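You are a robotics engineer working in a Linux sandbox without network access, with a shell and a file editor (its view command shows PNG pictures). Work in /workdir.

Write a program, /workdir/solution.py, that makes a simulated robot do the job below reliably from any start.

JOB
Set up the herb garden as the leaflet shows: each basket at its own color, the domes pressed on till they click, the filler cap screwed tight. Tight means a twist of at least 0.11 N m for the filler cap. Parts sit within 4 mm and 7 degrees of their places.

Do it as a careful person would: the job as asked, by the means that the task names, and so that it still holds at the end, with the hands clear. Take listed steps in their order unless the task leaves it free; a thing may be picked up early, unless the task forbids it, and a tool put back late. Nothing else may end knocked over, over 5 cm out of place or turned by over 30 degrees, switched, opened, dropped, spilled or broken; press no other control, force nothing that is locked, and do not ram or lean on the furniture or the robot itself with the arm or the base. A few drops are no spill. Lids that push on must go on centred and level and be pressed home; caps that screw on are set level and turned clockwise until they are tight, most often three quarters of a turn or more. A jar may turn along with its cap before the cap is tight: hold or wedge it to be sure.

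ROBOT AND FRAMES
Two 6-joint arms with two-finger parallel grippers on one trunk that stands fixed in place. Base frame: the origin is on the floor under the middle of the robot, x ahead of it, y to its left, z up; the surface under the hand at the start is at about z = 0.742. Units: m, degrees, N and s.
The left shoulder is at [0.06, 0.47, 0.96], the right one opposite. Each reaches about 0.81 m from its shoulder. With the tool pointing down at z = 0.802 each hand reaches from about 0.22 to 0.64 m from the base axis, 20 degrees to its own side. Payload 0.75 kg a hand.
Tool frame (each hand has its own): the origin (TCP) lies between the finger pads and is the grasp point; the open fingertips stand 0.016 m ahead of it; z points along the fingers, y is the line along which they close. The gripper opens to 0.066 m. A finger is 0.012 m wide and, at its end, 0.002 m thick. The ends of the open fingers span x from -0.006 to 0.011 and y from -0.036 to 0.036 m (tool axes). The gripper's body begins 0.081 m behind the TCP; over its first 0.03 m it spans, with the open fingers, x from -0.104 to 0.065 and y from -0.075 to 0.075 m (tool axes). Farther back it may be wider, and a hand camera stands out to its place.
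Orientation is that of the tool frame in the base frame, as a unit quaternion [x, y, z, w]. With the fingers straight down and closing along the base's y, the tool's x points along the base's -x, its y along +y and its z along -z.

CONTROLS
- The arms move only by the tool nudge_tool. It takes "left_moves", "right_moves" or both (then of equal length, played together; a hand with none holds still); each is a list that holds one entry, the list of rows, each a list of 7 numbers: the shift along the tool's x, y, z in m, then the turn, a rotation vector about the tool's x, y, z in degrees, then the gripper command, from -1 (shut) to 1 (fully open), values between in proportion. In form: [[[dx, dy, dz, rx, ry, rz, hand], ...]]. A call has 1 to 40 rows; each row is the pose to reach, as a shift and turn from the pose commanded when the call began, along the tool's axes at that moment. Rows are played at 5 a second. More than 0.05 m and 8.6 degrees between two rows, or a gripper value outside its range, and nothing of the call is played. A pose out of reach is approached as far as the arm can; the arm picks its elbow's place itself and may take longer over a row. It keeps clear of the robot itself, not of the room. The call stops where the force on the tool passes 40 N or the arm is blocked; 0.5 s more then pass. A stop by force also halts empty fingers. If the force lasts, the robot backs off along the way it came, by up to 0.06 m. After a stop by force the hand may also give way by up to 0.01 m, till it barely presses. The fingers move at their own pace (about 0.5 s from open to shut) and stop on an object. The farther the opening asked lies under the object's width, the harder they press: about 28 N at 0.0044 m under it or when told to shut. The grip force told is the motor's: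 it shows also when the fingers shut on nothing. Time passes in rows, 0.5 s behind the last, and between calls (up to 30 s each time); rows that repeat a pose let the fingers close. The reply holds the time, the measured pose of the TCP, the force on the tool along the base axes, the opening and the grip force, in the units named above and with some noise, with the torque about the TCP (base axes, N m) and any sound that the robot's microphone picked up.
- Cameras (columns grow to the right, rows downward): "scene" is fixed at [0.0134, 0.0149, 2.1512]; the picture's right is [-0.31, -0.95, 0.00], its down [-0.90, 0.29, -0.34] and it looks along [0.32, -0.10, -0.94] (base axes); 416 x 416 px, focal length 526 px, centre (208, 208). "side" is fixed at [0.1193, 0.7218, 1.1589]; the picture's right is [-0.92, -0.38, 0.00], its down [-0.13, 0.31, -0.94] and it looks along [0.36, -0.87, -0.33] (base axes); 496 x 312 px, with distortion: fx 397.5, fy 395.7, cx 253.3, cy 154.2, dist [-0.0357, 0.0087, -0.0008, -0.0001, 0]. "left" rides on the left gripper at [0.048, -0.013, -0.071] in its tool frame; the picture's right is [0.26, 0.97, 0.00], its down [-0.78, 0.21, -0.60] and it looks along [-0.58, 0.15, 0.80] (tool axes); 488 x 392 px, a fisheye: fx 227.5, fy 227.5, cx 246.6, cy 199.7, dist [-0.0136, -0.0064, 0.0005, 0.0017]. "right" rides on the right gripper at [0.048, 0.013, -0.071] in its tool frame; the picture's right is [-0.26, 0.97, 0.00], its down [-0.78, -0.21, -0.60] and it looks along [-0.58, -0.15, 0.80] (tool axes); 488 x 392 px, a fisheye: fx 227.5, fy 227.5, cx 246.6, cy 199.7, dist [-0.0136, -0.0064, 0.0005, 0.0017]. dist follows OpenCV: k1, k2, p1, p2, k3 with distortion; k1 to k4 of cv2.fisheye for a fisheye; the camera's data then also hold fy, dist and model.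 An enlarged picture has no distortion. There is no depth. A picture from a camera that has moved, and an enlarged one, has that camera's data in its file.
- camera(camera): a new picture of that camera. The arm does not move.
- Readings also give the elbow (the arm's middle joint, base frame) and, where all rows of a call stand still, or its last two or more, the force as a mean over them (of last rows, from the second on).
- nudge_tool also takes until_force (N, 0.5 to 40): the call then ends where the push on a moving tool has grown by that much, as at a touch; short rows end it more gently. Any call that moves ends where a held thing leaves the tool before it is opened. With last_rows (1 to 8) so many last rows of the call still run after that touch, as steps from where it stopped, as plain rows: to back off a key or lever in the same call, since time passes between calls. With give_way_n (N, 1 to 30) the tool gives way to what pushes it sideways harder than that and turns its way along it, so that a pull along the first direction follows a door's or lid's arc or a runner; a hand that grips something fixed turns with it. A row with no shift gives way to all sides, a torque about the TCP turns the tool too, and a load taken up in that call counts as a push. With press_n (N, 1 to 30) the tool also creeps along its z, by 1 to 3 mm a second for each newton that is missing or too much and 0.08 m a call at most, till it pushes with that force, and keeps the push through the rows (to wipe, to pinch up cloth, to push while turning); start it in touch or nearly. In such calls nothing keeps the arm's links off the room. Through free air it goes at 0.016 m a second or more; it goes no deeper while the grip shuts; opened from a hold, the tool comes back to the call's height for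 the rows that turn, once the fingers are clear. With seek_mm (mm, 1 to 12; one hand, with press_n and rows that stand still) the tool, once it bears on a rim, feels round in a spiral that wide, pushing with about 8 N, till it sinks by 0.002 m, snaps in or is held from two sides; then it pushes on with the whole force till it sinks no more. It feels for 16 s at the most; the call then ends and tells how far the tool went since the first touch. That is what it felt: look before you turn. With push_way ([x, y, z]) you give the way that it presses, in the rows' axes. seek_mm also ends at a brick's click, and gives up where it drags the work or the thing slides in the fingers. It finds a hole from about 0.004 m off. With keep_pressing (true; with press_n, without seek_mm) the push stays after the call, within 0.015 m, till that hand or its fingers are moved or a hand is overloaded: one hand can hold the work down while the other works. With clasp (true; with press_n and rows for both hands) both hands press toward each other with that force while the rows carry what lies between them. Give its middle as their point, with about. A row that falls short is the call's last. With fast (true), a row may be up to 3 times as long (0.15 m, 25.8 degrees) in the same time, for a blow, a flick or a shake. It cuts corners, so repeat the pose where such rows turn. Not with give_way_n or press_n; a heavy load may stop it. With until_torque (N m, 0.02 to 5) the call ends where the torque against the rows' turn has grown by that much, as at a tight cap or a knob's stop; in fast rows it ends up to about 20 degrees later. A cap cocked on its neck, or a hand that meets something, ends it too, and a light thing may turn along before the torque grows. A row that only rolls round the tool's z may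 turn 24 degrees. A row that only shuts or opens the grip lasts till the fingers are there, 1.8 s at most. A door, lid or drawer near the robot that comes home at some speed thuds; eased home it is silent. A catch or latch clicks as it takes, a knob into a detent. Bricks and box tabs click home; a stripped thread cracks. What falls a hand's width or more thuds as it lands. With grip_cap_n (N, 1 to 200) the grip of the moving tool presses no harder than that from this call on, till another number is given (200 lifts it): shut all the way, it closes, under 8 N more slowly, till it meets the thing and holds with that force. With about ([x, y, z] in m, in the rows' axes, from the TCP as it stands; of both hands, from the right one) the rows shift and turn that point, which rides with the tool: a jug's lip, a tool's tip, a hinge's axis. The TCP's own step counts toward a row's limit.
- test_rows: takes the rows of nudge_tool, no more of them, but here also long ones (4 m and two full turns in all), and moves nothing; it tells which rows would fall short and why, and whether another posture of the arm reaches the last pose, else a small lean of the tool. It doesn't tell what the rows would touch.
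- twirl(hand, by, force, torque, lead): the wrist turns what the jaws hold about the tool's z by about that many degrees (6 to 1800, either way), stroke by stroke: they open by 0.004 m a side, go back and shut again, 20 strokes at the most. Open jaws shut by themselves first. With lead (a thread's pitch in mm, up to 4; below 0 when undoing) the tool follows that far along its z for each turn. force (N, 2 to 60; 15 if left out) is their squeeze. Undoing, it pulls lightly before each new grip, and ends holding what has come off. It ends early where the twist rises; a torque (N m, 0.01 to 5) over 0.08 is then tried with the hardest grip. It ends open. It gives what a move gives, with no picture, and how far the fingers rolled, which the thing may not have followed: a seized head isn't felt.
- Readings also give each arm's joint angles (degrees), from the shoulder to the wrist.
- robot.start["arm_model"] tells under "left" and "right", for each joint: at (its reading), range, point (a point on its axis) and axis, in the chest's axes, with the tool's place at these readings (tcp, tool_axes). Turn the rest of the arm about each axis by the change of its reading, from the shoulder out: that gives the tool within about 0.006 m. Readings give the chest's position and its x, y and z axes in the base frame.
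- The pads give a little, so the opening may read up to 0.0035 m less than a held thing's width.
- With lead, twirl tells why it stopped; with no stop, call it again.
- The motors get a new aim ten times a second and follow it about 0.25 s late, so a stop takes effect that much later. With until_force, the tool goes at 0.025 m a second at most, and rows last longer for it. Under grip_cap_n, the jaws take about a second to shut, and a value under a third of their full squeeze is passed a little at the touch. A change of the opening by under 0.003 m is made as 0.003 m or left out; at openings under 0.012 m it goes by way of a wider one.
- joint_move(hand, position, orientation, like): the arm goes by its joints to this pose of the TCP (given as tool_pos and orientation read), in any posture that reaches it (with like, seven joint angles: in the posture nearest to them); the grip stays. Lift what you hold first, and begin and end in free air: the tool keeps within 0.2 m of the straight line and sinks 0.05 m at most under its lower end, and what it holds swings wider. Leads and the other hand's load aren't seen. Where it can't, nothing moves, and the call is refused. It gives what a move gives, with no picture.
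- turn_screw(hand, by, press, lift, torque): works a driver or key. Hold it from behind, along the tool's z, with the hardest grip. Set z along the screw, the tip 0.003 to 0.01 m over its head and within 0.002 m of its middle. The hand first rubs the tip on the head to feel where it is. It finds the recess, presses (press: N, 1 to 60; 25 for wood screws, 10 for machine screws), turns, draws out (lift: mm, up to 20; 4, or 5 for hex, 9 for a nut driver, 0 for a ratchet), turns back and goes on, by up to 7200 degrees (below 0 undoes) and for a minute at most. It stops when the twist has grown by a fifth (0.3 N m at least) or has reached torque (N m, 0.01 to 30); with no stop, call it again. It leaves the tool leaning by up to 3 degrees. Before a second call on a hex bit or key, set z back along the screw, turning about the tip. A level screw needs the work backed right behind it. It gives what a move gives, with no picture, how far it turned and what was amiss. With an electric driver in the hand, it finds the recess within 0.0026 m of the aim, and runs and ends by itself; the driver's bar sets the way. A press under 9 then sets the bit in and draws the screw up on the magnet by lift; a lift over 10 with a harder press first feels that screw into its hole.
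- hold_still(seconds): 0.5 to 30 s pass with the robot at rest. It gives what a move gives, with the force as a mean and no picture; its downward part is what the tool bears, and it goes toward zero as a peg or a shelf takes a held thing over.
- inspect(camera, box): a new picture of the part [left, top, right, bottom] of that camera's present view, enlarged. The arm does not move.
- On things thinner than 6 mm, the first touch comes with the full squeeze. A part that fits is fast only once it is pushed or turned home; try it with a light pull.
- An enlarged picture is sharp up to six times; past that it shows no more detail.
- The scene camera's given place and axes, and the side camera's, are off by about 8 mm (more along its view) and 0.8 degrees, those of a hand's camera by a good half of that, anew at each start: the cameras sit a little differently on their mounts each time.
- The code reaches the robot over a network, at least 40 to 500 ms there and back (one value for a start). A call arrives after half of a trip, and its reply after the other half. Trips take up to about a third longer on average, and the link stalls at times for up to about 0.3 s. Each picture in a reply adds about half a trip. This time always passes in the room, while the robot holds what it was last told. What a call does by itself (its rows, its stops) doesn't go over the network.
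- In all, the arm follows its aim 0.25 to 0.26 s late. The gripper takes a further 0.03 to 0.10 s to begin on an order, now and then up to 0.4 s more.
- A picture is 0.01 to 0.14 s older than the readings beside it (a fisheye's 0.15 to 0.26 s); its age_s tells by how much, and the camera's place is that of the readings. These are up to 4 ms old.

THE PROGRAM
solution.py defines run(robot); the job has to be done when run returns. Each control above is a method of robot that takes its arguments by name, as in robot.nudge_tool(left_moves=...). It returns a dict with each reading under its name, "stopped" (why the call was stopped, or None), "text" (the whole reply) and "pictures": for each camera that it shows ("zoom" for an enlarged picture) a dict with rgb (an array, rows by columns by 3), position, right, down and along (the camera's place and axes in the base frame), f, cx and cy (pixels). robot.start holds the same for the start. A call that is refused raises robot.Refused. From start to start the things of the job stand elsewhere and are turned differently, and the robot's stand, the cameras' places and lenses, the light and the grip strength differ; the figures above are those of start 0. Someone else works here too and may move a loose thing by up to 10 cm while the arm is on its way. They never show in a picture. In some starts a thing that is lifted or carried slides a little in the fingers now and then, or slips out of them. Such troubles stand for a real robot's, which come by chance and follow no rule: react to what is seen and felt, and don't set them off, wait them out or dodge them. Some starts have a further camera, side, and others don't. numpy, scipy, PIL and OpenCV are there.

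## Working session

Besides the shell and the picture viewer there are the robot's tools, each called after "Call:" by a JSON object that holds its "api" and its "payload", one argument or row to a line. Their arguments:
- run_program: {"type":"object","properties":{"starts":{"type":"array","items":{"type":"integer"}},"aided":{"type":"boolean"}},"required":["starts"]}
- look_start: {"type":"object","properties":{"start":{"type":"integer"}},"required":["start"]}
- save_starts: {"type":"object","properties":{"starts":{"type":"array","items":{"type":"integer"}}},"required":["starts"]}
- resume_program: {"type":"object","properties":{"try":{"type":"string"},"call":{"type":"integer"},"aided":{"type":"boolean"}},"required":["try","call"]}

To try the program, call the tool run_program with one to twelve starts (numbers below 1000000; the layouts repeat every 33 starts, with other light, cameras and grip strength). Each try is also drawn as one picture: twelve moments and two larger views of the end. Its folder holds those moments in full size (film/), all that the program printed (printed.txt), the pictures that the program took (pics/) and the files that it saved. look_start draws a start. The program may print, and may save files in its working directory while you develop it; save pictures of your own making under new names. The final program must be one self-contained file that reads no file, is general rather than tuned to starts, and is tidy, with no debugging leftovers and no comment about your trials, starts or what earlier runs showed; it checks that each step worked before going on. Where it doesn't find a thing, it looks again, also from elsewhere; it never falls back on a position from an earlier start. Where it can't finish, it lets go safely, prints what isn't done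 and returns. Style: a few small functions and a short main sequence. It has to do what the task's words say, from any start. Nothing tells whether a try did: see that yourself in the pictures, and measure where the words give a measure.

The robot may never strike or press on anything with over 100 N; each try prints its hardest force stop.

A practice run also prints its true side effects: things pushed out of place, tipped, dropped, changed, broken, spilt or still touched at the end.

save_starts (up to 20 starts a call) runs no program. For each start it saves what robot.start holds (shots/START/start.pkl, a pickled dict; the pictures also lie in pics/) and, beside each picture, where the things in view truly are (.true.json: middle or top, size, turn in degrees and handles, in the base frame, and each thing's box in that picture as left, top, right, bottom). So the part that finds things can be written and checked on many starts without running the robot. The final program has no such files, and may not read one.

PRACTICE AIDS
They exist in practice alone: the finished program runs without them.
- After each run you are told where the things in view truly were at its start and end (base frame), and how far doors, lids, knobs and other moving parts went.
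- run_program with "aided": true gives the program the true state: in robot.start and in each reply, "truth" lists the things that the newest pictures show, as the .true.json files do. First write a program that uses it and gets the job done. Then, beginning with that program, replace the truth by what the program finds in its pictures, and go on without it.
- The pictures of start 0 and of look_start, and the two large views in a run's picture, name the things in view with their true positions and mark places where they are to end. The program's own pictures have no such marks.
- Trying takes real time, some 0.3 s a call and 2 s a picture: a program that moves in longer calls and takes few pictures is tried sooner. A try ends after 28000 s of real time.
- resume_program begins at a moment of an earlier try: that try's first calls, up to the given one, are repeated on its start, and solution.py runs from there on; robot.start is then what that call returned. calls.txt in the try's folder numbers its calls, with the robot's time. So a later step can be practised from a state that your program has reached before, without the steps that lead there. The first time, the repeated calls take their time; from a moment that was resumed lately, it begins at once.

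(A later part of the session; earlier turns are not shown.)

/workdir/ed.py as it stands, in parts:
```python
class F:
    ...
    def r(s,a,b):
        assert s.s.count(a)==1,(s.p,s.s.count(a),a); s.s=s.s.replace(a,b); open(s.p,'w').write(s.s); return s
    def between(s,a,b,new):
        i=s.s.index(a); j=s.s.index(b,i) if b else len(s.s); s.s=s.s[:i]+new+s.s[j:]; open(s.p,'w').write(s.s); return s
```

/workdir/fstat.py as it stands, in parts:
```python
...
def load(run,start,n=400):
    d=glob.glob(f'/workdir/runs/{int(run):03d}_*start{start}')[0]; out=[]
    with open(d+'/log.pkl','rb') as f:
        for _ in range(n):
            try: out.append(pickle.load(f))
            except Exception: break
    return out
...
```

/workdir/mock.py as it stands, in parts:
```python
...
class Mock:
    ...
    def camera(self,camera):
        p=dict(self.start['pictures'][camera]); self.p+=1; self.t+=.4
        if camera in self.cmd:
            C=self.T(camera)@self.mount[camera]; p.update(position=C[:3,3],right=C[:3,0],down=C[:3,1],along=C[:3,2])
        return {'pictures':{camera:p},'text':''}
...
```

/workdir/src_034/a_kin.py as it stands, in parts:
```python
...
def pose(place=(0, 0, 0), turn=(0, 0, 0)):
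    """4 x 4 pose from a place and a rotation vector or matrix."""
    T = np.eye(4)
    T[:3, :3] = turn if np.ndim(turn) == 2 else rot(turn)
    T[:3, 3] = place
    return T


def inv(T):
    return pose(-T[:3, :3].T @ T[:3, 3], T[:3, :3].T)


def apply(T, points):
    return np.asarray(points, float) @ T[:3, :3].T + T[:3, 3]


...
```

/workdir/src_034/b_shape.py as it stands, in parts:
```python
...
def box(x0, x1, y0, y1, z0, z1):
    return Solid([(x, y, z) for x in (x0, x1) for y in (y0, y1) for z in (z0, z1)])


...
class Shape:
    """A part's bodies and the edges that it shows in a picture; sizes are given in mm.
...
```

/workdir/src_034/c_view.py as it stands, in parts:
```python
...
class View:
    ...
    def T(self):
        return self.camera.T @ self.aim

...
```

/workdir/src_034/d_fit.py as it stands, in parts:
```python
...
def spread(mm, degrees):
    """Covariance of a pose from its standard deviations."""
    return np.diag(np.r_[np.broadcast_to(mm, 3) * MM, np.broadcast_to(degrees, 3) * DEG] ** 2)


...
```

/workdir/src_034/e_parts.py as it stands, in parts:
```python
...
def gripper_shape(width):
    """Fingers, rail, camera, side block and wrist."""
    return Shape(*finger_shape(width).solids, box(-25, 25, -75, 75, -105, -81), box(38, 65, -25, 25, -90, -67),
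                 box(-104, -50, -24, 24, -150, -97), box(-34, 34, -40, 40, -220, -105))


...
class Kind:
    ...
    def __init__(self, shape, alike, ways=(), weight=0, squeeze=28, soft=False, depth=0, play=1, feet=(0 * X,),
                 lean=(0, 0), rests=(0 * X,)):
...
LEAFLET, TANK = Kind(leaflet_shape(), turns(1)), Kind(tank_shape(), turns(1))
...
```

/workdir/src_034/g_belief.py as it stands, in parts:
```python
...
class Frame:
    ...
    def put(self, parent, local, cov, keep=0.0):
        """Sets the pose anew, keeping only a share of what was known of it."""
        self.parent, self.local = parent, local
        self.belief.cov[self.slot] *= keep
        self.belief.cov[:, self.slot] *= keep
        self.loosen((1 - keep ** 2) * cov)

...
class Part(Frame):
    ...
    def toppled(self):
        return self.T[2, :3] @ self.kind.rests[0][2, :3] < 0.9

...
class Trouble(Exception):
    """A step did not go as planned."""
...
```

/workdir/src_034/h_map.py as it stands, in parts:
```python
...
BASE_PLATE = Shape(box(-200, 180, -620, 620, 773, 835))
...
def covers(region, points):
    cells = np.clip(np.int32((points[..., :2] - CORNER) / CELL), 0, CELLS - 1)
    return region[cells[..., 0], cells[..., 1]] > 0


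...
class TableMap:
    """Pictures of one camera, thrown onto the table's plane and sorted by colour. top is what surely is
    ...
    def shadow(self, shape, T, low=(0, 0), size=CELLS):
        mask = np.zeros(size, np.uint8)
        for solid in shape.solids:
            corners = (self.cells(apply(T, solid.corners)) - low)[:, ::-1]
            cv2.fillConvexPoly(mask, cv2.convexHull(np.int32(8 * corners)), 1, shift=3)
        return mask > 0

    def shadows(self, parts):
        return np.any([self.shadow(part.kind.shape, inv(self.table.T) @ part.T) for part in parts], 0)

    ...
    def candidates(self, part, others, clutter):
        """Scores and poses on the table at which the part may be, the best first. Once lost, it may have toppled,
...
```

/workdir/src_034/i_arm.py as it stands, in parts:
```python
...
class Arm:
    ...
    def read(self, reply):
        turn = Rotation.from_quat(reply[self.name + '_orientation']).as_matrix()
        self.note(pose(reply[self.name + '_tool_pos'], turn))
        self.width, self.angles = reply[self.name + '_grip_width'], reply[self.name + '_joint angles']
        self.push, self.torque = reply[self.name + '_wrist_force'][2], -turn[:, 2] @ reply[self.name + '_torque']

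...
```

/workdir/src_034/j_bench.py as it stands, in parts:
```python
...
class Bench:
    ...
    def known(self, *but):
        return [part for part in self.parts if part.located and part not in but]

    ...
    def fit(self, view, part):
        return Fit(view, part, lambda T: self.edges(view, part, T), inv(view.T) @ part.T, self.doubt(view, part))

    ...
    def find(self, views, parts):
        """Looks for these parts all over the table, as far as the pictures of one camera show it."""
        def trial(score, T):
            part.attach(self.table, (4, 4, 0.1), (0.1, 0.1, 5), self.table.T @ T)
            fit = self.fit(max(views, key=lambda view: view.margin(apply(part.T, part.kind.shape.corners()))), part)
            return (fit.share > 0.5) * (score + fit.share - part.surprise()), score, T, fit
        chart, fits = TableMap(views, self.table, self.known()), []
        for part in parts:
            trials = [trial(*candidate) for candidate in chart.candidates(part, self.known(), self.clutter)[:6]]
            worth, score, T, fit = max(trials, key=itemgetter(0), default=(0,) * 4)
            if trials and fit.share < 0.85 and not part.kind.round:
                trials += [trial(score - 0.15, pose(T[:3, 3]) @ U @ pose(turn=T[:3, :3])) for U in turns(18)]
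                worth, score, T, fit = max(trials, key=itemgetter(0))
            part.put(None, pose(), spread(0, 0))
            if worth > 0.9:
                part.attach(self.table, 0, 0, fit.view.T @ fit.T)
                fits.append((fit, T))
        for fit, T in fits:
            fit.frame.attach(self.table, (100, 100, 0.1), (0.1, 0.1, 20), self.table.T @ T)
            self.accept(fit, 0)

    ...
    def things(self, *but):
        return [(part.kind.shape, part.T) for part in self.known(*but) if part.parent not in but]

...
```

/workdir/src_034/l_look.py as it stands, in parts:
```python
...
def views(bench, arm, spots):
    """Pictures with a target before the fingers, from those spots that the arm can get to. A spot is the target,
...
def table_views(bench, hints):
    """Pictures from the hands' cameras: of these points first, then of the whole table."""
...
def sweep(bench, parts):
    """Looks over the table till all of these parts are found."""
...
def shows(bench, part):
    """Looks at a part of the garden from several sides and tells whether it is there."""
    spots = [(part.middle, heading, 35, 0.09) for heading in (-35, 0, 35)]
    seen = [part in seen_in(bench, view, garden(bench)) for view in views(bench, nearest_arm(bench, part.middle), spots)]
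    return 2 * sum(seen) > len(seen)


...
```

```bash
cd /workdir; ls -d runs/02[019]_* runs/034_* | sed 's/runs\/0\([0-9]*\)_start/\1 /' | timeout 570 xargs -P2 -L1 sh -c 'python3 fstat.py $0 $1 2>&1 | tail -1'; ls fs | wc -l
cat > t.py <<'E'
import pickle,glob,numpy as np
np.set_printoptions(precision=2,suppress=True,linewidth=200)
D=[d for f in glob.glob('fs/*.pkl') for d in pickle.load(open(f,'rb'))]
for sc in (True,False):
  print('scene' if sc else 'hand')
  for n in sorted({d['name'] for d in D}):
    t=[d for d in D if d['name']==n and (d['cam']=='scene')==sc and d['true'] and d['worth']>.9]
    if t: print('%-14s'%n,len(t),*[(k+str(np.percentile([d[k] for d in t],[0,5,20,50]))) for k in ('worth','share','merit')])
  for d in sorted([d for d in D if (d['cam']=='scene')==sc and not d['true'] and d['worth']>.9],key=lambda d:d['name']):
    print('  FALSE',d['run'],d['start'],d['cam'],d['name'],'w %.2f sc %.2f sh %.2f m %.2f'%(d['worth'],d['score'],d['share'],d['merit']),d['count'],d['at'],'%.0f'%d['margin'],d.get('asked',''))
E
python3 t.py | cut -c1-170 | head -90
```

```text
mock.Trouble: something is in the way
mock.Trouble: something is in the way
mock.Trouble: something is in the way
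mock.Trouble: something is in the way
mock.Trouble: something is in the way
mock.Trouble: something is in the way
mock.Trouble: something is in the way
mock.Trouble: something is in the way
mock.Trouble: something is in the way
mock.Trouble: something is in the way
mock.Trouble: something is in the way
mock.Trouble: something is in the way
mock.Trouble: something is in the way
mock.Trouble: something is in the way
mock.Trouble: something is in the way
21
scene
blue basket    21 worth[1.56 1.58 1.63 1.68] share[0.82 0.82 0.87 0.92] merit[1.11 1.15 1.17 1.27]
deck           21 worth[1.34 1.35 1.37 1.4 ] share[0.85 0.86 0.87 0.88] merit[1.98 2.03 2.1  2.14]
dome           105 worth[1.25 1.32 1.44 1.61] share[0.71 0.79 0.84 0.88] merit[0.5  0.63 0.73 0.81]
filler cap     21 worth[1.71 1.75 1.86 1.89] share[0.78 0.82 0.93 0.97] merit[0.76 0.81 0.93 0.99]
green basket   21 worth[1.72 1.73 1.76 1.78] share[0.86 0.87 0.89 0.93] merit[1.14 1.14 1.19 1.29]
lamp           21 worth[1.59 1.61 1.67 1.72] share[0.84 0.92 0.96 0.97] merit[1.81 1.82 1.86 1.91]
leaflet        19 worth[1.19 1.38 1.45 1.49] share[0.87 0.88 0.93 0.97] merit[1.61 1.64 1.72 1.77]
orange basket  21 worth[1.57 1.58 1.63 1.66] share[0.81 0.88 0.89 0.92] merit[1.   1.16 1.19 1.31]
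post           20 worth[1.39 1.42 1.47 1.57] share[0.83 0.85 0.86 0.95] merit[1.11 1.13 1.22 1.33]
pump           21 worth[1.22 1.33 1.45 1.61] share[0.79 0.81 0.84 0.92] merit[0.85 1.03 1.05 1.15]
purple basket  21 worth[1.76 1.8  1.81 1.87] share[0.85 0.87 0.9  0.94] merit[1.09 1.14 1.16 1.27]
sponge         104 worth[1.5  1.6  1.65 1.71] share[0.93 0.96 0.96 0.99] merit[1.13 1.24 1.29 1.33]
tank           21 worth[1.51 1.54 1.57 1.66] share[0.79 0.83 0.89 0.96] merit[1.76 1.83 1.93 2.  ]
yellow basket  21 worth[1.63 1.7  1.77 1.8 ] share[0.83 0.83 0.89 0.92] merit[1.02 1.1  1.16 1.27]
  FALSE 20 50 scene leaflet w 1.06 sc 0.44 sh 0.62 m 1.29 66 [ 0.77 -0.08  0.86] -76 True
  FALSE 29 69 scene post w 1.06 sc 0.52 sh 0.54 m 0.58 144 [0.7  0.74 0.76] 9 
  FALSE 34 75 scene post w 1.10 sc 0.33 sh 0.76 m 0.69 96 [0.9  0.41 0.75] -9 
  FALSE 34 75 scene post w 1.05 sc 0.46 sh 0.59 m 0.69 143 [0.94 0.36 0.75] -2 True
  FALSE 20 50 scene post w 1.19 sc 0.66 sh 0.53 m 0.67 115 [0.88 0.01 0.74] 55 
  FALSE 29 68 scene post w 0.97 sc 0.03 sh 0.94 m 0.71 29 [0.82 0.31 0.75] 0 
  FALSE 34 78 scene post w 1.10 sc 0.37 sh 0.73 m 0.81 122 [0.8  0.56 0.75] 1 
  FALSE 34 76 scene post w 1.03 sc 0.39 sh 0.65 m 0.65 85 [0.85 0.44 0.75] -47 
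  FALSE 34 74 scene post w 1.03 sc 0.19 sh 0.84 m 0.97 60 [ 0.88 -0.02  0.74] 63 
  FALSE 34 75 scene pump w 1.26 sc 0.46 sh 0.79 m 0.24 19 [ 0.35 -0.53  0.76] 89 
  FALSE 34 77 scene pump w 1.32 sc 0.59 sh 0.72 m 0.58 53 [0.24 0.65 0.75] 38 
  FALSE 29 65 scene pump w 0.96 sc 0.33 sh 0.63 m 0.60 86 [ 0.82 -0.4   0.75] 30 
  FALSE 34 73 scene sponge w 1.13 sc 0.29 sh 0.84 m 0.05 16 [0.3  0.73 0.77] -6 
hand
blue basket    31 worth[1.08 1.19 1.34 1.63] share[0.65 0.68 0.79 0.86] merit[0.68 0.81 0.92 1.13]
deck           21 worth[1.06 1.17 1.31 1.39] share[0.81 0.81 0.83 0.87] merit[1.74 1.79 1.87 1.98]
dome           163 worth[0.94 1.09 1.21 1.42] share[0.51 0.64 0.74 0.83] merit[-0.21  0.01  0.27  0.54]
filler cap     39 worth[1.29 1.5  1.76 1.89] share[0.8  0.89 0.96 0.98] merit[0.65 0.72 0.88 1.02]
green basket   32 worth[1.23 1.33 1.54 1.67] share[0.69 0.71 0.76 0.84] merit[0.77 0.8  1.   1.15]
lamp           17 worth[0.91 0.99 1.19 1.39] share[0.59 0.63 0.76 0.89] merit[0.68 0.86 1.06 1.41]
orange basket  24 worth[0.94 1.13 1.4  1.59] share[0.68 0.7  0.77 0.85] merit[0.6  0.92 1.   1.2 ]
post           22 worth[1.02 1.17 1.2  1.45] share[0.69 0.7  0.83 0.9 ] merit[0.59 0.75 0.89 1.1 ]
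pump           29 worth[0.94 1.06 1.3  1.41] share[0.65 0.7  0.78 0.87] merit[0.43 0.55 0.85 0.98]
purple basket  31 worth[1.33 1.37 1.58 1.68] share[0.66 0.68 0.78 0.82] merit[0.8  0.9  1.01 1.2 ]
sponge         140 worth[0.99 1.08 1.35 1.64] share[0.57 0.77 0.87 0.97] merit[0.29 0.74 0.99 1.27]
tank           37 worth[1.04 1.21 1.31 1.41] share[0.59 0.75 0.84 0.89] merit[1.11 1.38 1.57 1.73]
yellow basket  30 worth[1.03 1.11 1.37 1.71] share[0.66 0.71 0.76 0.9 ] merit[0.51 0.68 0.88 1.17]
  FALSE 34 75 left dome w 0.92 sc 0.42 sh 0.50 m 0.07 101 [0.61 0.18 0.76] 119 True
  FALSE 34 102 right dome w 0.95 sc 0.20 sh 0.75 m -0.20 70 [ 0.83 -0.08  0.76] 70 
  FALSE 34 102 right dome w 0.95 sc 0.20 sh 0.75 m -0.20 70 [ 0.83 -0.08  0.76] 70 True
  FALSE 34 102 right dome w 0.95 sc 0.20 sh 0.75 m -0.20 70 [ 0.83 -0.08  0.76] 70 True
  FALSE 34 102 right dome w 0.95 sc 0.20 sh 0.75 m -0.20 70 [ 0.83 -0.08  0.76] 70 True
  FALSE 34 102 right dome w 0.95 sc 0.20 sh 0.75 m -0.20 70 [ 0.83 -0.08  0.76] 70 True
  FALSE 29 68 left dome w 1.04 sc 0.28 sh 0.76 m 0.41 101 [0.66 0.15 0.76] 155 True
  FALSE 29 68 right dome w 1.12 sc 0.25 sh 0.87 m 0.45 54 [0.66 0.16 0.76] 69 True
  FALSE 34 80 left dome w 1.15 sc 0.51 sh 0.65 m 0.01 102 [ 0.3  -0.04  0.76] 28 
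  FALSE 34 80 left dome w 1.15 sc 0.51 sh 0.65 m 0.01 102 [ 0.3  -0.04  0.76] 28 True
  FALSE 34 80 left dome w 1.15 sc 0.51 sh 0.65 m 0.01 102 [ 0.3  -0.04  0.76] 28 True
  FALSE 34 70 right lamp w 0.98 sc 0.24 sh 0.74 m 1.54 225 [ 0.47 -0.41  0.75] 93 True
  FALSE 29 65 right lamp w 1.03 sc 0.27 sh 0.76 m 0.36 13 [ 0.66 -0.23  0.74] 125 True
  FALSE 34 75 left post w 1.05 sc 0.46 sh 0.59 m 0.28 114 [0.91 0.37 0.75] 68 
  FALSE 34 75 left post w 1.12 sc 0.51 sh 0.61 m 0.29 114 [0.92 0.37 0.75] 67 True
  FALSE 34 102 left post w 0.91 sc 0.30 sh 0.61 m 0.58 152 [0.7  0.74 0.75] 26 
  FALSE 29 63 left post w 0.90 sc 0.19 sh 0.71 m 0.42 104 [0.69 0.72 0.75] 37 
  FALSE 34 81 right post w 1.35 sc 0.75 sh 0.60 m 0.40 122 [ 0.73 -0.36  0.74] 92 
  FALSE 29 65 right post w 0.96 sc 0.32 sh 0.64 m 0.62 90 [ 0.54 -0.4   0.74] 44 True
  FALSE 34 70 left sponge w 0.97 sc 0.28 sh 0.69 m 0.46 48 [0.42 0.45 0.76] 3 
  FALSE 34 70 left sponge w 0.97 sc 0.28 sh 0.69 m 0.46 48 [0.42 0.45 0.76] 3 True
  FALSE 34 70 left sponge w 0.97 sc 0.28 sh 0.69 m 0.46 48 [0.42 0.45 0.76] 3 True
  FALSE 34 70 left sponge w 0.97 sc 0.28 sh 0.69 m 0.46 48 [0.42 0.45 0.76] 3 True
  FALSE 29 62 left sponge w 0.95 sc 0.18 sh 0.77 m 0.18 21 [0.43 0.66 0.77] -1 
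  FALSE 29 62 left sponge w 0.95 sc 0.18 sh 0.77 m 0.18 21 [0.43 0.66 0.77] -1 True
  FALSE 29 62 left sponge w 0.95 sc 0.18 sh 0.77 m 0.18 21 [0.43 0.66 0.77] -1 True
  FALSE 34 70 right tank w 1.39 sc 0.52 sh 0.87 m 1.28 43 [ 0.43 -0.11  0.77] 45 True
```

```bash
cd /workdir; cat src/f_chain.py; grep -n -A22 "^def finger_shape" src/e_parts.py | cut -c1-150; grep -n -A8 "^def gripper_dots" src/e_parts.py; grep -n -A6 "^def box\|^class Solid\|^class Shape" src/b_shape.py
```

```text
# ---------------------------------------------------------------- arm geometry

AXES = np.array([Z, Y, Y, X, Y, X])
LINKS = np.array([(0, 0, 0), (0, 0, 0), (0.06, 0, 0.3), (0.2, 0, 0), (0.1, 0, 0), (0, 0, 0)])
HAND, FOLD = 0.1997, np.array([0, 0, np.pi / 2, 0, 0, 0])
LOWEST, HIGHEST = np.radians([(-175, -104, 2, -175, -105, -175), (175, 70, 178, 175, 126, 175)])
MASSES = np.array([0, 0.79, 0.32, 0.41, 0.12, 0.65])
CENTRES = np.array([(0, 0, 0, 1), (0.02, 0, 0.2, 1), (0.105, 0, 0, 1), (0.05, 0, 0, 1), (0.046, 0, 0.01, 1),
                    (0.11, 0, 0.01, 1)])


def chain(q):
    """Frames of the six links and of the tool, from the shoulder."""
    frames, T = [], np.eye(4)
    for axis, link, angle in zip(AXES, LINKS, q - FOLD):
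        T = T @ pose(link, axis * angle)
        frames.append(T)
    return np.array(frames + [T @ pose(HAND * X, Y * np.pi / 2)])


def jacobian(frames):
    """Shift of the TCP and turn of the tool, in base axes, for each joint."""
    axes = np.einsum('nij,nj->ni', frames[:6, :3, :3], AXES)
    return np.vstack([np.cross(axes, frames[6, :3, 3] - frames[:6, :3, 3]).T, axes.T])


def joints_for(T):
    """Joint angles for tool poses given from the shoulder; nan where they are out of reach."""
    wrist = T[..., :3, 3] - HAND * T[..., :3, 2]
    upper, lower, crank = np.linalg.norm(LINKS[2]), 0.3, np.arctan2(0.06, 0.3)
    span = np.linalg.norm(wrist, axis=-1)
    span = np.where((span < upper + lower) & (span > 0.05), span, np.nan)
    waist = np.arctan2(wrist[..., 1], wrist[..., 0])
    shoulder = np.arccos(wrist[..., 2] / span) - np.arccos((upper ** 2 + span ** 2 - lower ** 2) / (2 * upper * span))
    elbow = np.arccos((span ** 2 - upper ** 2 - lower ** 2) / (2 * upper * lower))
    pitch = shoulder + elbow
    along = np.stack([np.sin(pitch) * np.cos(waist), np.sin(pitch) * np.sin(waist), np.cos(pitch)], -1)
    across = np.stack([-np.sin(waist), np.cos(waist), 0 * waist], -1)
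    R = np.stack([along, across, np.cross(along, across)], -2) @ T[..., :3, :3]
    return np.stack([waist, shoulder - crank, elbow + crank, np.arctan2(R[..., 1, 2], -R[..., 2, 2]),
                     np.arccos(R[..., 0, 2].clip(-1, 1)), np.arctan2(R[..., 0, 1], -R[..., 0, 0])], -1)


def within_limits(q, margin=0):
    return ((q > LOWEST + margin) & (q < HIGHEST - margin)).all(-1)


def weight(frames):
    """Torque of the arm's own weight at each joint."""
    loads = np.einsum('nij,nj->ni', frames[:6], CENTRES) * MASSES[:, None]
    loads = np.cumsum(loads[::-1], 0)[::-1]
    moments = np.cross(loads[:, :3] - loads[:, 3:] * frames[:6, :3, 3], -9.81 * Z)
    return np.einsum('nij,nj,ni->n', frames[:6, :3, :3], AXES, moments)
117:def finger_shape(width):
118-    """Both fingers in the tool's frame, at an opening in mm."""
119-    s = Shape()
120-    for e in (-1, 1):
121-        def at(x, y, z):
122-            return np.array([x, e * (y + width / 2), z])
123-        tip = [at(x, y, 16.3) for x in (-0.6, 8.9) for y in (0, 1.7)]
124-        root = [at(x, y, z) for x, z in ((19.3, -38), (-26, -53), (19, -53)) for y in (6.3, 26.7)]
125-        bulge = [at(x, y, z) for x, z in ((19, -38), (27.5, -48), (27, -55), (-26, -53), (20, -82), (-20, -82))
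126-                 for y in (7, 27)]
127-        s.solids += [Solid(tip + root), Solid(bulge)]
128-        s.line(at(8, 0, 16.5), at(0.3, -0.2, 16.1), 8, Z, 1)
129-        s.line(at(-0.6, -0.2, 16), at(-25.1, 6.6, -51), 24, -X, 1)
130-        s.line(at(8.7, 1.66, 16.54), at(16.6, 20.5, -24.1), 20, e * Y, 1)
131-        s.line(at(11, 1.17, 5.7), at(19.3, 5.9, -37.6), 6, X)
132-        s.line(at(2.3, 1.9, -2), at(-16.8, 7.1, -55), 8, X)
133-    return s
134-
135-
136-@cache
137-def gripper_shape(width):
138-    """Fingers, rail, camera, side block and wrist."""
139-    return Shape(*finger_shape(width).solids, box(-25, 25, -75, 75, -105, -81), box(38, 65, -25, 25, -90, -67),
143:def gripper_dots(width):
144-    return gripper_shape(round(min(width, OPEN) / MM)).dots
145-
146-
147-def turns(count):
148-    return [pose(turn=Z * 2 * np.pi * k / count) for k in range(count)]
149-
150-
151-@dataclass(eq=False)
5:class Solid:
6-    """Convex body, given by its corners in mm."""
7-
8-    def __init__(self, corners):
9-        self.corners = np.asarray(corners, float) * MM
10-        self.planes = np.unique(ConvexHull(self.corners).equations.round(6), axis=0)
11-        self.middle = (self.corners.max(0) + self.corners.min(0)) / 2
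--
30:def box(x0, x1, y0, y1, z0, z1):
31-    return Solid([(x, y, z) for x in (x0, x1) for y in (y0, y1) for z in (z0, z1)])
32-
33-
34-def cone(*profile, at=(0, 0)):
35-    """A round body, from its radii and their heights in turn."""
36-    return Solid([(at[0] + r * np.cos(a), at[1] + r * np.sin(a), z)
--
45:class Shape:
46-    """A part's bodies and the edges that it shows in a picture; sizes are given in mm.
47-
48-    Each edge point has a tangent and an outward direction. Its step tells whether the picture
49-    gets darker (-1) or brighter (+1) outward, or 0 where that depends on the background; it is doubled
50-    for an edge that shows only in some lights.
51-    """
```

```bash
cd /workdir; sed -n 136,141p src/e_parts.py; cat > t.py <<'E'
from ed import *
h=F('h_map')
h.r("BASE_PLATE = Shape(box(-200, 180, -620, 620, 773, 835))\n","BASE_PLATE = Shape(box(-200, 180, -620, 620, 773, 835))\nPARKED_ARM = Shape(*gripper_shape(66).solids, box(-50, 340, -45, 45, -245, -130))\n")
h.r("""    def __init__(self, views, table, parts):
        self.table, self.eye, camera = table, apply(inv(table.T), views[0].T[:3, 3]), views[0].camera
""","""    def __init__(self, views, bench):
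        self.bench, table, camera = bench, bench.table, views[0].camera
        self.eye = apply(inv(table.T), views[0].T[:3, 3])
""")
h.r("""        self.seen &= ~self.shadow(BASE_PLATE, inv(table.T))
""","""        self.seen &= ~self.shadows([(BASE_PLATE, pose())] + [(PARKED_ARM, arm.home) for arm in bench.arms if not camera.parent])
""")
h.r("& ~self.shadows(parts)\n","& ~self.shadows(bench.things())\n")
h.r("""    def shadows(self, parts):
        return np.any([self.shadow(part.kind.shape, inv(self.table.T) @ part.T) for part in parts], 0)
""","""    def shadows(self, things):
        return np.any([self.shadow(shape, inv(self.bench.table.T) @ T) for shape, T in things], 0)
""")
h.between("    def candidates(self, part","        free, own =",'''    def candidates(self, part, wary):
        """Scores and poses on the table at which the part may be, the best first. Once lost, it may have toppled.
        A wary search leaves out the clutter that lay there before."""
        lost, taken = part.lost_at is not None, self.shadows(self.bench.things()) | self.bench.clutter & wary
        free = (self.seen & ~taken) * cv2.dilate(self.ground, np.ones((15, 15)))
''')
h.r("""        found = [(score, T) for score, T in found if covers(self.ground, apply(T, part.kind.middle))
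                 and (part.kind is not LEAFLET or T[0, 1] > 0.5)]  # a leaflet faces its reader
        return sorted(found, key=lambda pair: -pair[0])
""","""        return sorted([(score, T) for score, T in found if self.likely(part.kind, T)], key=lambda pair: -pair[0])

    def likely(self, kind, T):
        \"\"\"All things stand on the table; the leaflet faces its reader, and the parts lie within reach.\"\"\"
        middle = apply(T, kind.middle)
        near = any(np.linalg.norm(middle[:2] - arm.foot[:2, 3]) < 0.8 for arm in self.bench.arms)
        return covers(self.ground, middle) and (T[0, 1] > 0.5 if kind is LEAFLET else near)
""")
E
cat ed.py; grep -n "TableMap\|\.shadows\|candidates(\|surprise\|lost_at\|\.find(" src/*.py *.py | cut -c1-150
```

```text
@cache
def gripper_shape(width):
    """Fingers, rail, camera, side block and wrist."""
    return Shape(*finger_shape(width).solids, box(-25, 25, -75, 75, -105, -81), box(38, 65, -25, 25, -90, -67),
                 box(-104, -50, -24, 24, -150, -97), box(-34, 34, -40, 40, -220, -105))

class F:
    def __init__(s,name): s.p='/workdir/src/'+name+'.py'; s.s=open(s.p).read()
    def r(s,a,b):
        assert s.s.count(a)==1,(s.p,s.s.count(a),a); s.s=s.s.replace(a,b); open(s.p,'w').write(s.s); return s
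    def between(s,a,b,new):
        i=s.s.index(a); j=s.s.index(b,i) if b else len(s.s); s.s=s.s[:i]+new+s.s[j:]; open(s.p,'w').write(s.s); return s
src/g_belief.py:97:        self.tried, self.missed, self.lost_at = [], [], None
src/g_belief.py:121:        self.lost_at = self.middle if self.located else self.lost_at
src/g_belief.py:124:    def surprise(self):
src/g_belief.py:127:        far = 0 if self.lost_at is None else min(0.1 + np.linalg.norm(self.middle - self.lost_at), 0.4)
src/h_map.py:37:class TableMap:
src/h_map.py:55:        middle = self.seen & (np.abs(flat - (0.47, 0)) < (0.2, 0.45)).all(2) & ~self.shadows(parts)
src/h_map.py:92:    def candidates(self, part, others, clutter):
src/h_map.py:95:        lost = part.lost_at is not None
src/h_map.py:96:        free = (self.seen & ~(clutter & lost) & ~self.shadows(others)) * cv2.dilate(self.ground, np.ones((15, 15)))
src/j_bench.py:104:            return (fit.share > 0.5) * (score + fit.share - part.surprise()), score, T, fit
src/j_bench.py:105:        chart, fits = TableMap(views, self.table, self.known()), []
src/j_bench.py:107:            trials = [trial(*candidate) for candidate in chart.candidates(part, self.known(), self.clutter)[:6]]
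src/j_bench.py:129:        chart = TableMap(views, self.table, self.known())
src/j_bench.py:130:        self.clutter = chart.seen & ~chart.bare & ~ndimage.binary_dilation(chart.shadows(self.known()), iterations=5)
src/l_look.py:52:    pictures = table_views(bench, [part.lost_at for part in parts if part.lost_at is not None])
src/l_look.py:54:        bench.find([view], missing)
src/l_look.py:56:        part.lost_at = None
src/l_look.py:67:    bench.find(overview, bench.parts)
src/l_look.py:71:    bench.find(overview, [part for part in bench.parts if not part.located])
src/m_handle.py:240:    bench.find(bench.overview(), [part])
fstat.py:29:    tr=[trial(*c) for c in chart.candidates(part,others,b.clutter)[:6]]
fstat.py:36:    chart=TableMap(views,b.table,b.known()); all_=list(b.parts)
mock_patch.py:15:Bench.find=_survey; Bench.map_table=lambda b,v:0; Bench.survey=lambda b,p:b.find(0,p)
solution.py:777:        self.tried, self.missed, self.lost_at = [], [], None
solution.py:801:        self.lost_at = self.middle if self.located else self.lost_at
solution.py:804:    def surprise(self):
solution.py:807:        far = 0 if self.lost_at is None else min(0.1 + np.linalg.norm(self.middle - self.lost_at), 0.4)
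solution.py:895:class TableMap:
solution.py:913:        middle = self.seen & (np.abs(flat - (0.47, 0)) < (0.2, 0.45)).all(2) & ~self.shadows(parts)
solution.py:950:    def candidates(self, part, others, clutter):
solution.py:953:        lost = part.lost_at is not None
solution.py:954:        free = (self.seen & ~(clutter & lost) & ~self.shadows(others)) * cv2.dilate(self.ground, np.ones((15, 15)))
solution.py:1238:            return (fit.share > 0.5) * (score + fit.share - part.surprise()), score, T, fit
solution.py:1239:        chart, fits = TableMap(views, self.table, self.known()), []
solution.py:1241:            trials = [trial(*candidate) for candidate in chart.candidates(part, self.known(), self.clutter)[:6]]
solution.py:1263:        chart = TableMap(views, self.table, self.known())
solution.py:1264:        self.clutter = chart.seen & ~chart.bare & ~ndimage.binary_dilation(chart.shadows(self.known()), iterations=5)
solution.py:1494:    pictures = table_views(bench, [part.lost_at for part in parts if part.lost_at is not None])
solution.py:1496:        bench.find([view], missing)
solution.py:1498:        part.lost_at = None
solution.py:1509:    bench.find(overview, bench.parts)
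solution.py:1513:    bench.find(overview, [part for part in bench.parts if not part.located])
solution.py:1812:    bench.find(bench.overview(), [part])
surv.py:16:    b=Bench(Replay()); [a.note(a.home) for a in b.arms]; charts=[]; init=TableMap.__init__
surv.py:18:    TableMap.__init__=g; b.find(b.overview(),b.parts); TableMap.__init__=init
t.py:11:""","""        self.seen &= ~self.shadows([(BASE_PLATE, pose())] + [(PARKED_ARM, arm.home) for arm in bench.arms if not camera.parent])
t.py:13:h.r("& ~self.shadows(parts)\n","& ~self.shadows(bench.things())\n")
t.py:19:h.between("    def candidates(self, part","        free, own =",'''    def candidates(self, part, wary):
t.py:22:        lost, taken = part.lost_at is not None, self.shadows(self.bench.things()) | self.bench.clutter & wary
```

```bash
cd /workdir; python3 - <<'E'
s=open('t.py').read()
i=s.index('h.between("    def candidates'); j=s.index('h.r("""        found = [(score')
s=s[:i]+'''h.between("    def candidates(self, part","        free, own =",\'\'\'    def candidates(self, part):
        """Scores and poses on the table at which the part may be, the best first. Once lost, it may have toppled."""
        free = (self.seen & ~self.shadows(self.bench.things())) * cv2.dilate(self.ground, np.ones((15, 15)))
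\'\'\')
h.r("part.kind.rests[:None if lost else 1]","part.kind.rests[:1 if part.lost_at is None else None]")
'''+s[j:]
s+='''
g=F('g_belief')
g.between("    def lose(self):","    def jolt",\'\'\'    def forget(self):
        self.put(None, pose(), spread(0, 0))

    def lose(self):
        self.lost_at = self.middle if self.located else self.lost_at
        self.forget()

    def surprise(self, wary):
        """How much speaks against the part being found at its present pose."""
        again = sum(np.linalg.norm((T - self.T)[:3, 3]) < 0.015 and T[2, :3] @ self.T[2, :3] > 0.9 for T in self.missed)
        far = 0.25 if self.lost_at is None else min(0.1 + np.linalg.norm(self.middle - self.lost_at), 0.4)
        return wary * far + 0.1 * self.toppled + 0.2 * min(again, 2)

\'\'\')
b=F('j_bench')
b.r("""    def find(self, views, parts):
        \\"\\"\\"Looks for these parts all over the table, as far as the pictures of one camera show it.\\"\\"\\"
""","""    def find(self, views, parts, wary=True):
        \\"\\"\\"Looks for these parts all over the table, as far as the pictures of one camera show it.
        A wary search takes only what shows plainly.\\"\\"\\"
""")
b.r("""            return (fit.share > 0.5) * (score + fit.share - part.surprise()), score, T, fit
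""","""            surprise = part.surprise(wary) + 0.3 * covers(self.clutter, part.middle)
            return (fit.share > 0.5) * (score + fit.share - surprise), score, T, fit
""")
b.r("TableMap(views, self.table, self.known()), []","TableMap(views, self), []")
b.r("chart.candidates(part, self.known(), self.clutter)","chart.candidates(part)")
b.r("""            part.put(None, pose(), spread(0, 0))
            if worth > 0.9:""","""            part.forget()
            if worth > 0.9 and fit.share > 0.67 * wary:""")
b.r("TableMap(views, self.table, self.known())","TableMap(views, self)")
b.r("chart.shadows(self.known())","chart.shadows(self.things())")
l=F('l_look')
l.between("def sweep","def look_around",\'\'\'def sweep(bench, parts):
    """Looks over the table till all of these parts are found: warily, and then once more."""
    for wary in (True, False):
        pictures = table_views(bench, [part.lost_at for part in parts if part.lost_at is not None])
        while (missing := [part for part in parts if not part.located]) and (view := next(pictures, None)):
            bench.find([view], missing, wary)
    if missing:
        raise Trouble('no camera shows the ' + ' or the '.join(part.name for part in missing))


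\'\'\')
m=F('m_handle')
m.r("""    elif seat and not part.located:""","""    elif seat and part.tried and not part.located:""")
m.r("""        if not shows(bench, part):
            part.lose()""","""        if not shows(bench, part):
            part.forget()""")
'''
open('t.py','w').write(s)
E
python3 t.py; sed -n '/^def look_around/,/^def seen_in/p' src/l_look.py
```

```text
def look_around(bench):
    for arm in bench.arms:
        arm.reset()
        arm.rise(max(1.03 - arm.tool.T[2, 3], 0.01))
    call_up(bench, None)
    overview = bench.overview()
    bench.find(overview, bench.parts)
    for arm in bench.arms:
        calibrate(bench, arm)
    call_up(bench, None)
    bench.find(overview, [part for part in bench.parts if not part.located])
    sweep(bench, [part for part in bench.parts if part is not bench.leaflet])
    bench.map_table(overview)


def seen_in(bench, view, parts):
```

```bash
cd /workdir; cat > t.py <<'E'
from ed import *
F('j_bench').r("""        for part in parts:
            trials = [trial""","""        for part in [part for part in parts if not part.located]:
            trials = [trial""").r("Looks for these parts all over the table,","Looks all over the table for those of the parts that are missing,").r("""that are missing, as far as the pictures of one camera show it.
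        A wary search takes only what shows plainly.""","""that are missing, in the pictures of one camera.
        A wary search takes only what shows plainly.""")
F('l_look').r("""    bench.find(overview, bench.parts)
""","""    bench.find(overview, bench.parts)
    bench.find(overview, [bench.leaflet], wary=False)
""").r("""    bench.find(overview, [part for part in bench.parts if not part.located])
""","""    bench.find(overview, bench.parts)
""")
E
python3 t.py; grep -n "def things" -A2 src/j_bench.py; cat mock_patch.py | head -30; cat surv.py
```

```text
145:    def things(self, *but):
146-        return [(part.kind.shape, part.T) for part in self.known(*but) if part.parent not in but]
147-
Bench.orient=lambda s,v,p: True
Bench.observe=lambda s,v,p: True
EXTRA=pickle.load(open('/workdir/extra.pkl','rb'))
def _survey(b,views,parts):
    if not parts: return
    rng=np.random.default_rng(LAYOUT); b.table.local=pose(TR['tank'][0][2,3]*Z); E=EXTRA[LAYOUT]; b.top=ndimage.shift(np.unpackbits(E['top']).reshape(b.top.shape),SHIFT[:2,3]/CELL,order=0)
    t=TR['tank'][0]; TR['leaflet']=list(E['leaflet']) or [pose(t[:3,3]+(.19,0,0),-Z*np.pi/2)]; TR['dome']=[T for T in E['dome'] if LAYOUT!=11 or T[0,3]<.68]
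    for p in parts:
        if TR.get(p.name): T=SHIFT@TR[p.name].pop()
        else:
            while True:
                T=SHIFT@pose((rng.uniform(.25,.55),rng.uniform(0,.45),t[2,3]))
                if has_room(b,p,T) and all(has_room(b,p,T@pose(d)) for d in .02*np.array([X,-X,Y,-Y])): break
        p.attach(b.table,1,1,T)
Bench.find=_survey; Bench.map_table=lambda b,v:0; Bench.survey=lambda b,p:b.find(0,p)
label_colours=lambda b:('green','yellow','blue','purple','orange')
_plan=plan
def plan(b,p,g):
    t=time.time(); r=_plan(b,p,g); R.stop_w[r[0].name]=r[1].width; T=p.T@r[2]; a=np.arctan2(-T[2,0],-T[2,2])/DEG
    if os.environ.get('V') or (p.name=='deck' and r[3] is not None): print('%s %s%.0f%s'%(p.name[:4],r[0].name[0].upper(),a,'' if r[3] is None else ' STOP%.2f'%r[3][2,3]),end='|')
    return r
def find_again(b,p,s=None): s and p.attach(s.holder,1,1,s.T); b.link.clicks=1
def free_hands(b): [setattr(a,'load',None) for a in b.arms]
_bs=best_stroke
def best_stroke(b,c):
    r=_bs(b,c); T=c.T@r[1][0]; print('STROKE %s%.0f x%d'%(r[0].name[0].upper(),np.arctan2(-T[2,0],-T[2,2])/DEG,15*len(r[1])-15),end='|'); return r
_tc=stroke
def stroke(a,c,h,s): f=_tc(a,c,h,s); c.local[2,3]=max(c.local[2,3]-(len(h)-1)*MM/8,.0107); return f+[True]*2*int(c.local[2,3]<.0108)
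_line=Arm.line
def line(a,T,push=None):
"""surv.py run start : replays the survey, draws the colour map"""
import sys,os
from chk import *
import mock,logs
def survey(run,start,draw=False):
    L=logs.load(run,start)
    class Replay:
        class Refused(Exception): pass
        def __init__(s): s.start=L[0][2]; s.i=0
        def __getattr__(s,name):
            def call(**kw):
                for j in range(s.i+1,len(L)):
                    if L[j][0]==name and L[j][1].get('camera')==kw.get('camera'): s.i=j; return L[j][2]
                raise EOFError
            return call
    b=Bench(Replay()); [a.note(a.home) for a in b.arms]; charts=[]; init=TableMap.__init__
    def g(s,views,*t): init(s,views,*t); charts.append((s,views))
    TableMap.__init__=g; b.find(b.overview(),b.parts); TableMap.__init__=init
    c,views=charts[-1]
    if draw:
        flat=CORNER+CELL*np.indices(CELLS).transpose(1,2,0); P=apply(b.table.T,np.dstack([flat,0*flat[...,0]])); rgb=np.zeros(P.shape,np.uint8)
        for v in views: px=v.pixels(P); s=v.shows(px,1); rgb[s]=v.sample(px)[s]
        pal=dict(table=(0,90,0),shade=(0,50,0),white=(255,255,255),grey=(150,150,150),clear=(120,255,255),dark=(60,60,90),brown=(140,70,20),green=(0,255,0),yellow=(255,255,0),blue=(0,0,255),purple=(160,0,255),orange=(255,130,0))
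        m=np.zeros_like(rgb)
        for k,v in pal.items(): m[c.colours[k]&c.seen]=v
        for p in b.known():
            cv2.drawContours(rgb,cv2.findContours(np.uint8(c.shadow(p.kind.shape,inv(b.table.T)@p.T)),cv2.RETR_EXTERNAL,cv2.CHAIN_APPROX_SIMPLE)[0],-1,(255,0,0),1)
        cv2.imwrite('/workdir/v/a.png',np.vstack([rgb[:420][::-1,::-1],m[:420][::-1,::-1]])[...,::-1])
    return b,c,views
if __name__=='__main__':
    for s in sys.argv[2:]:
        b,c,v=survey(sys.argv[1],s,True); print(s,'LEAF',np.round(b.leaflet.T[:2,3]*1000),round(rotvec(b.leaflet.T)[2]/DEG),compare([(p.name,p.T if p.parent else None) for p in b.parts],int(s)%33))
```

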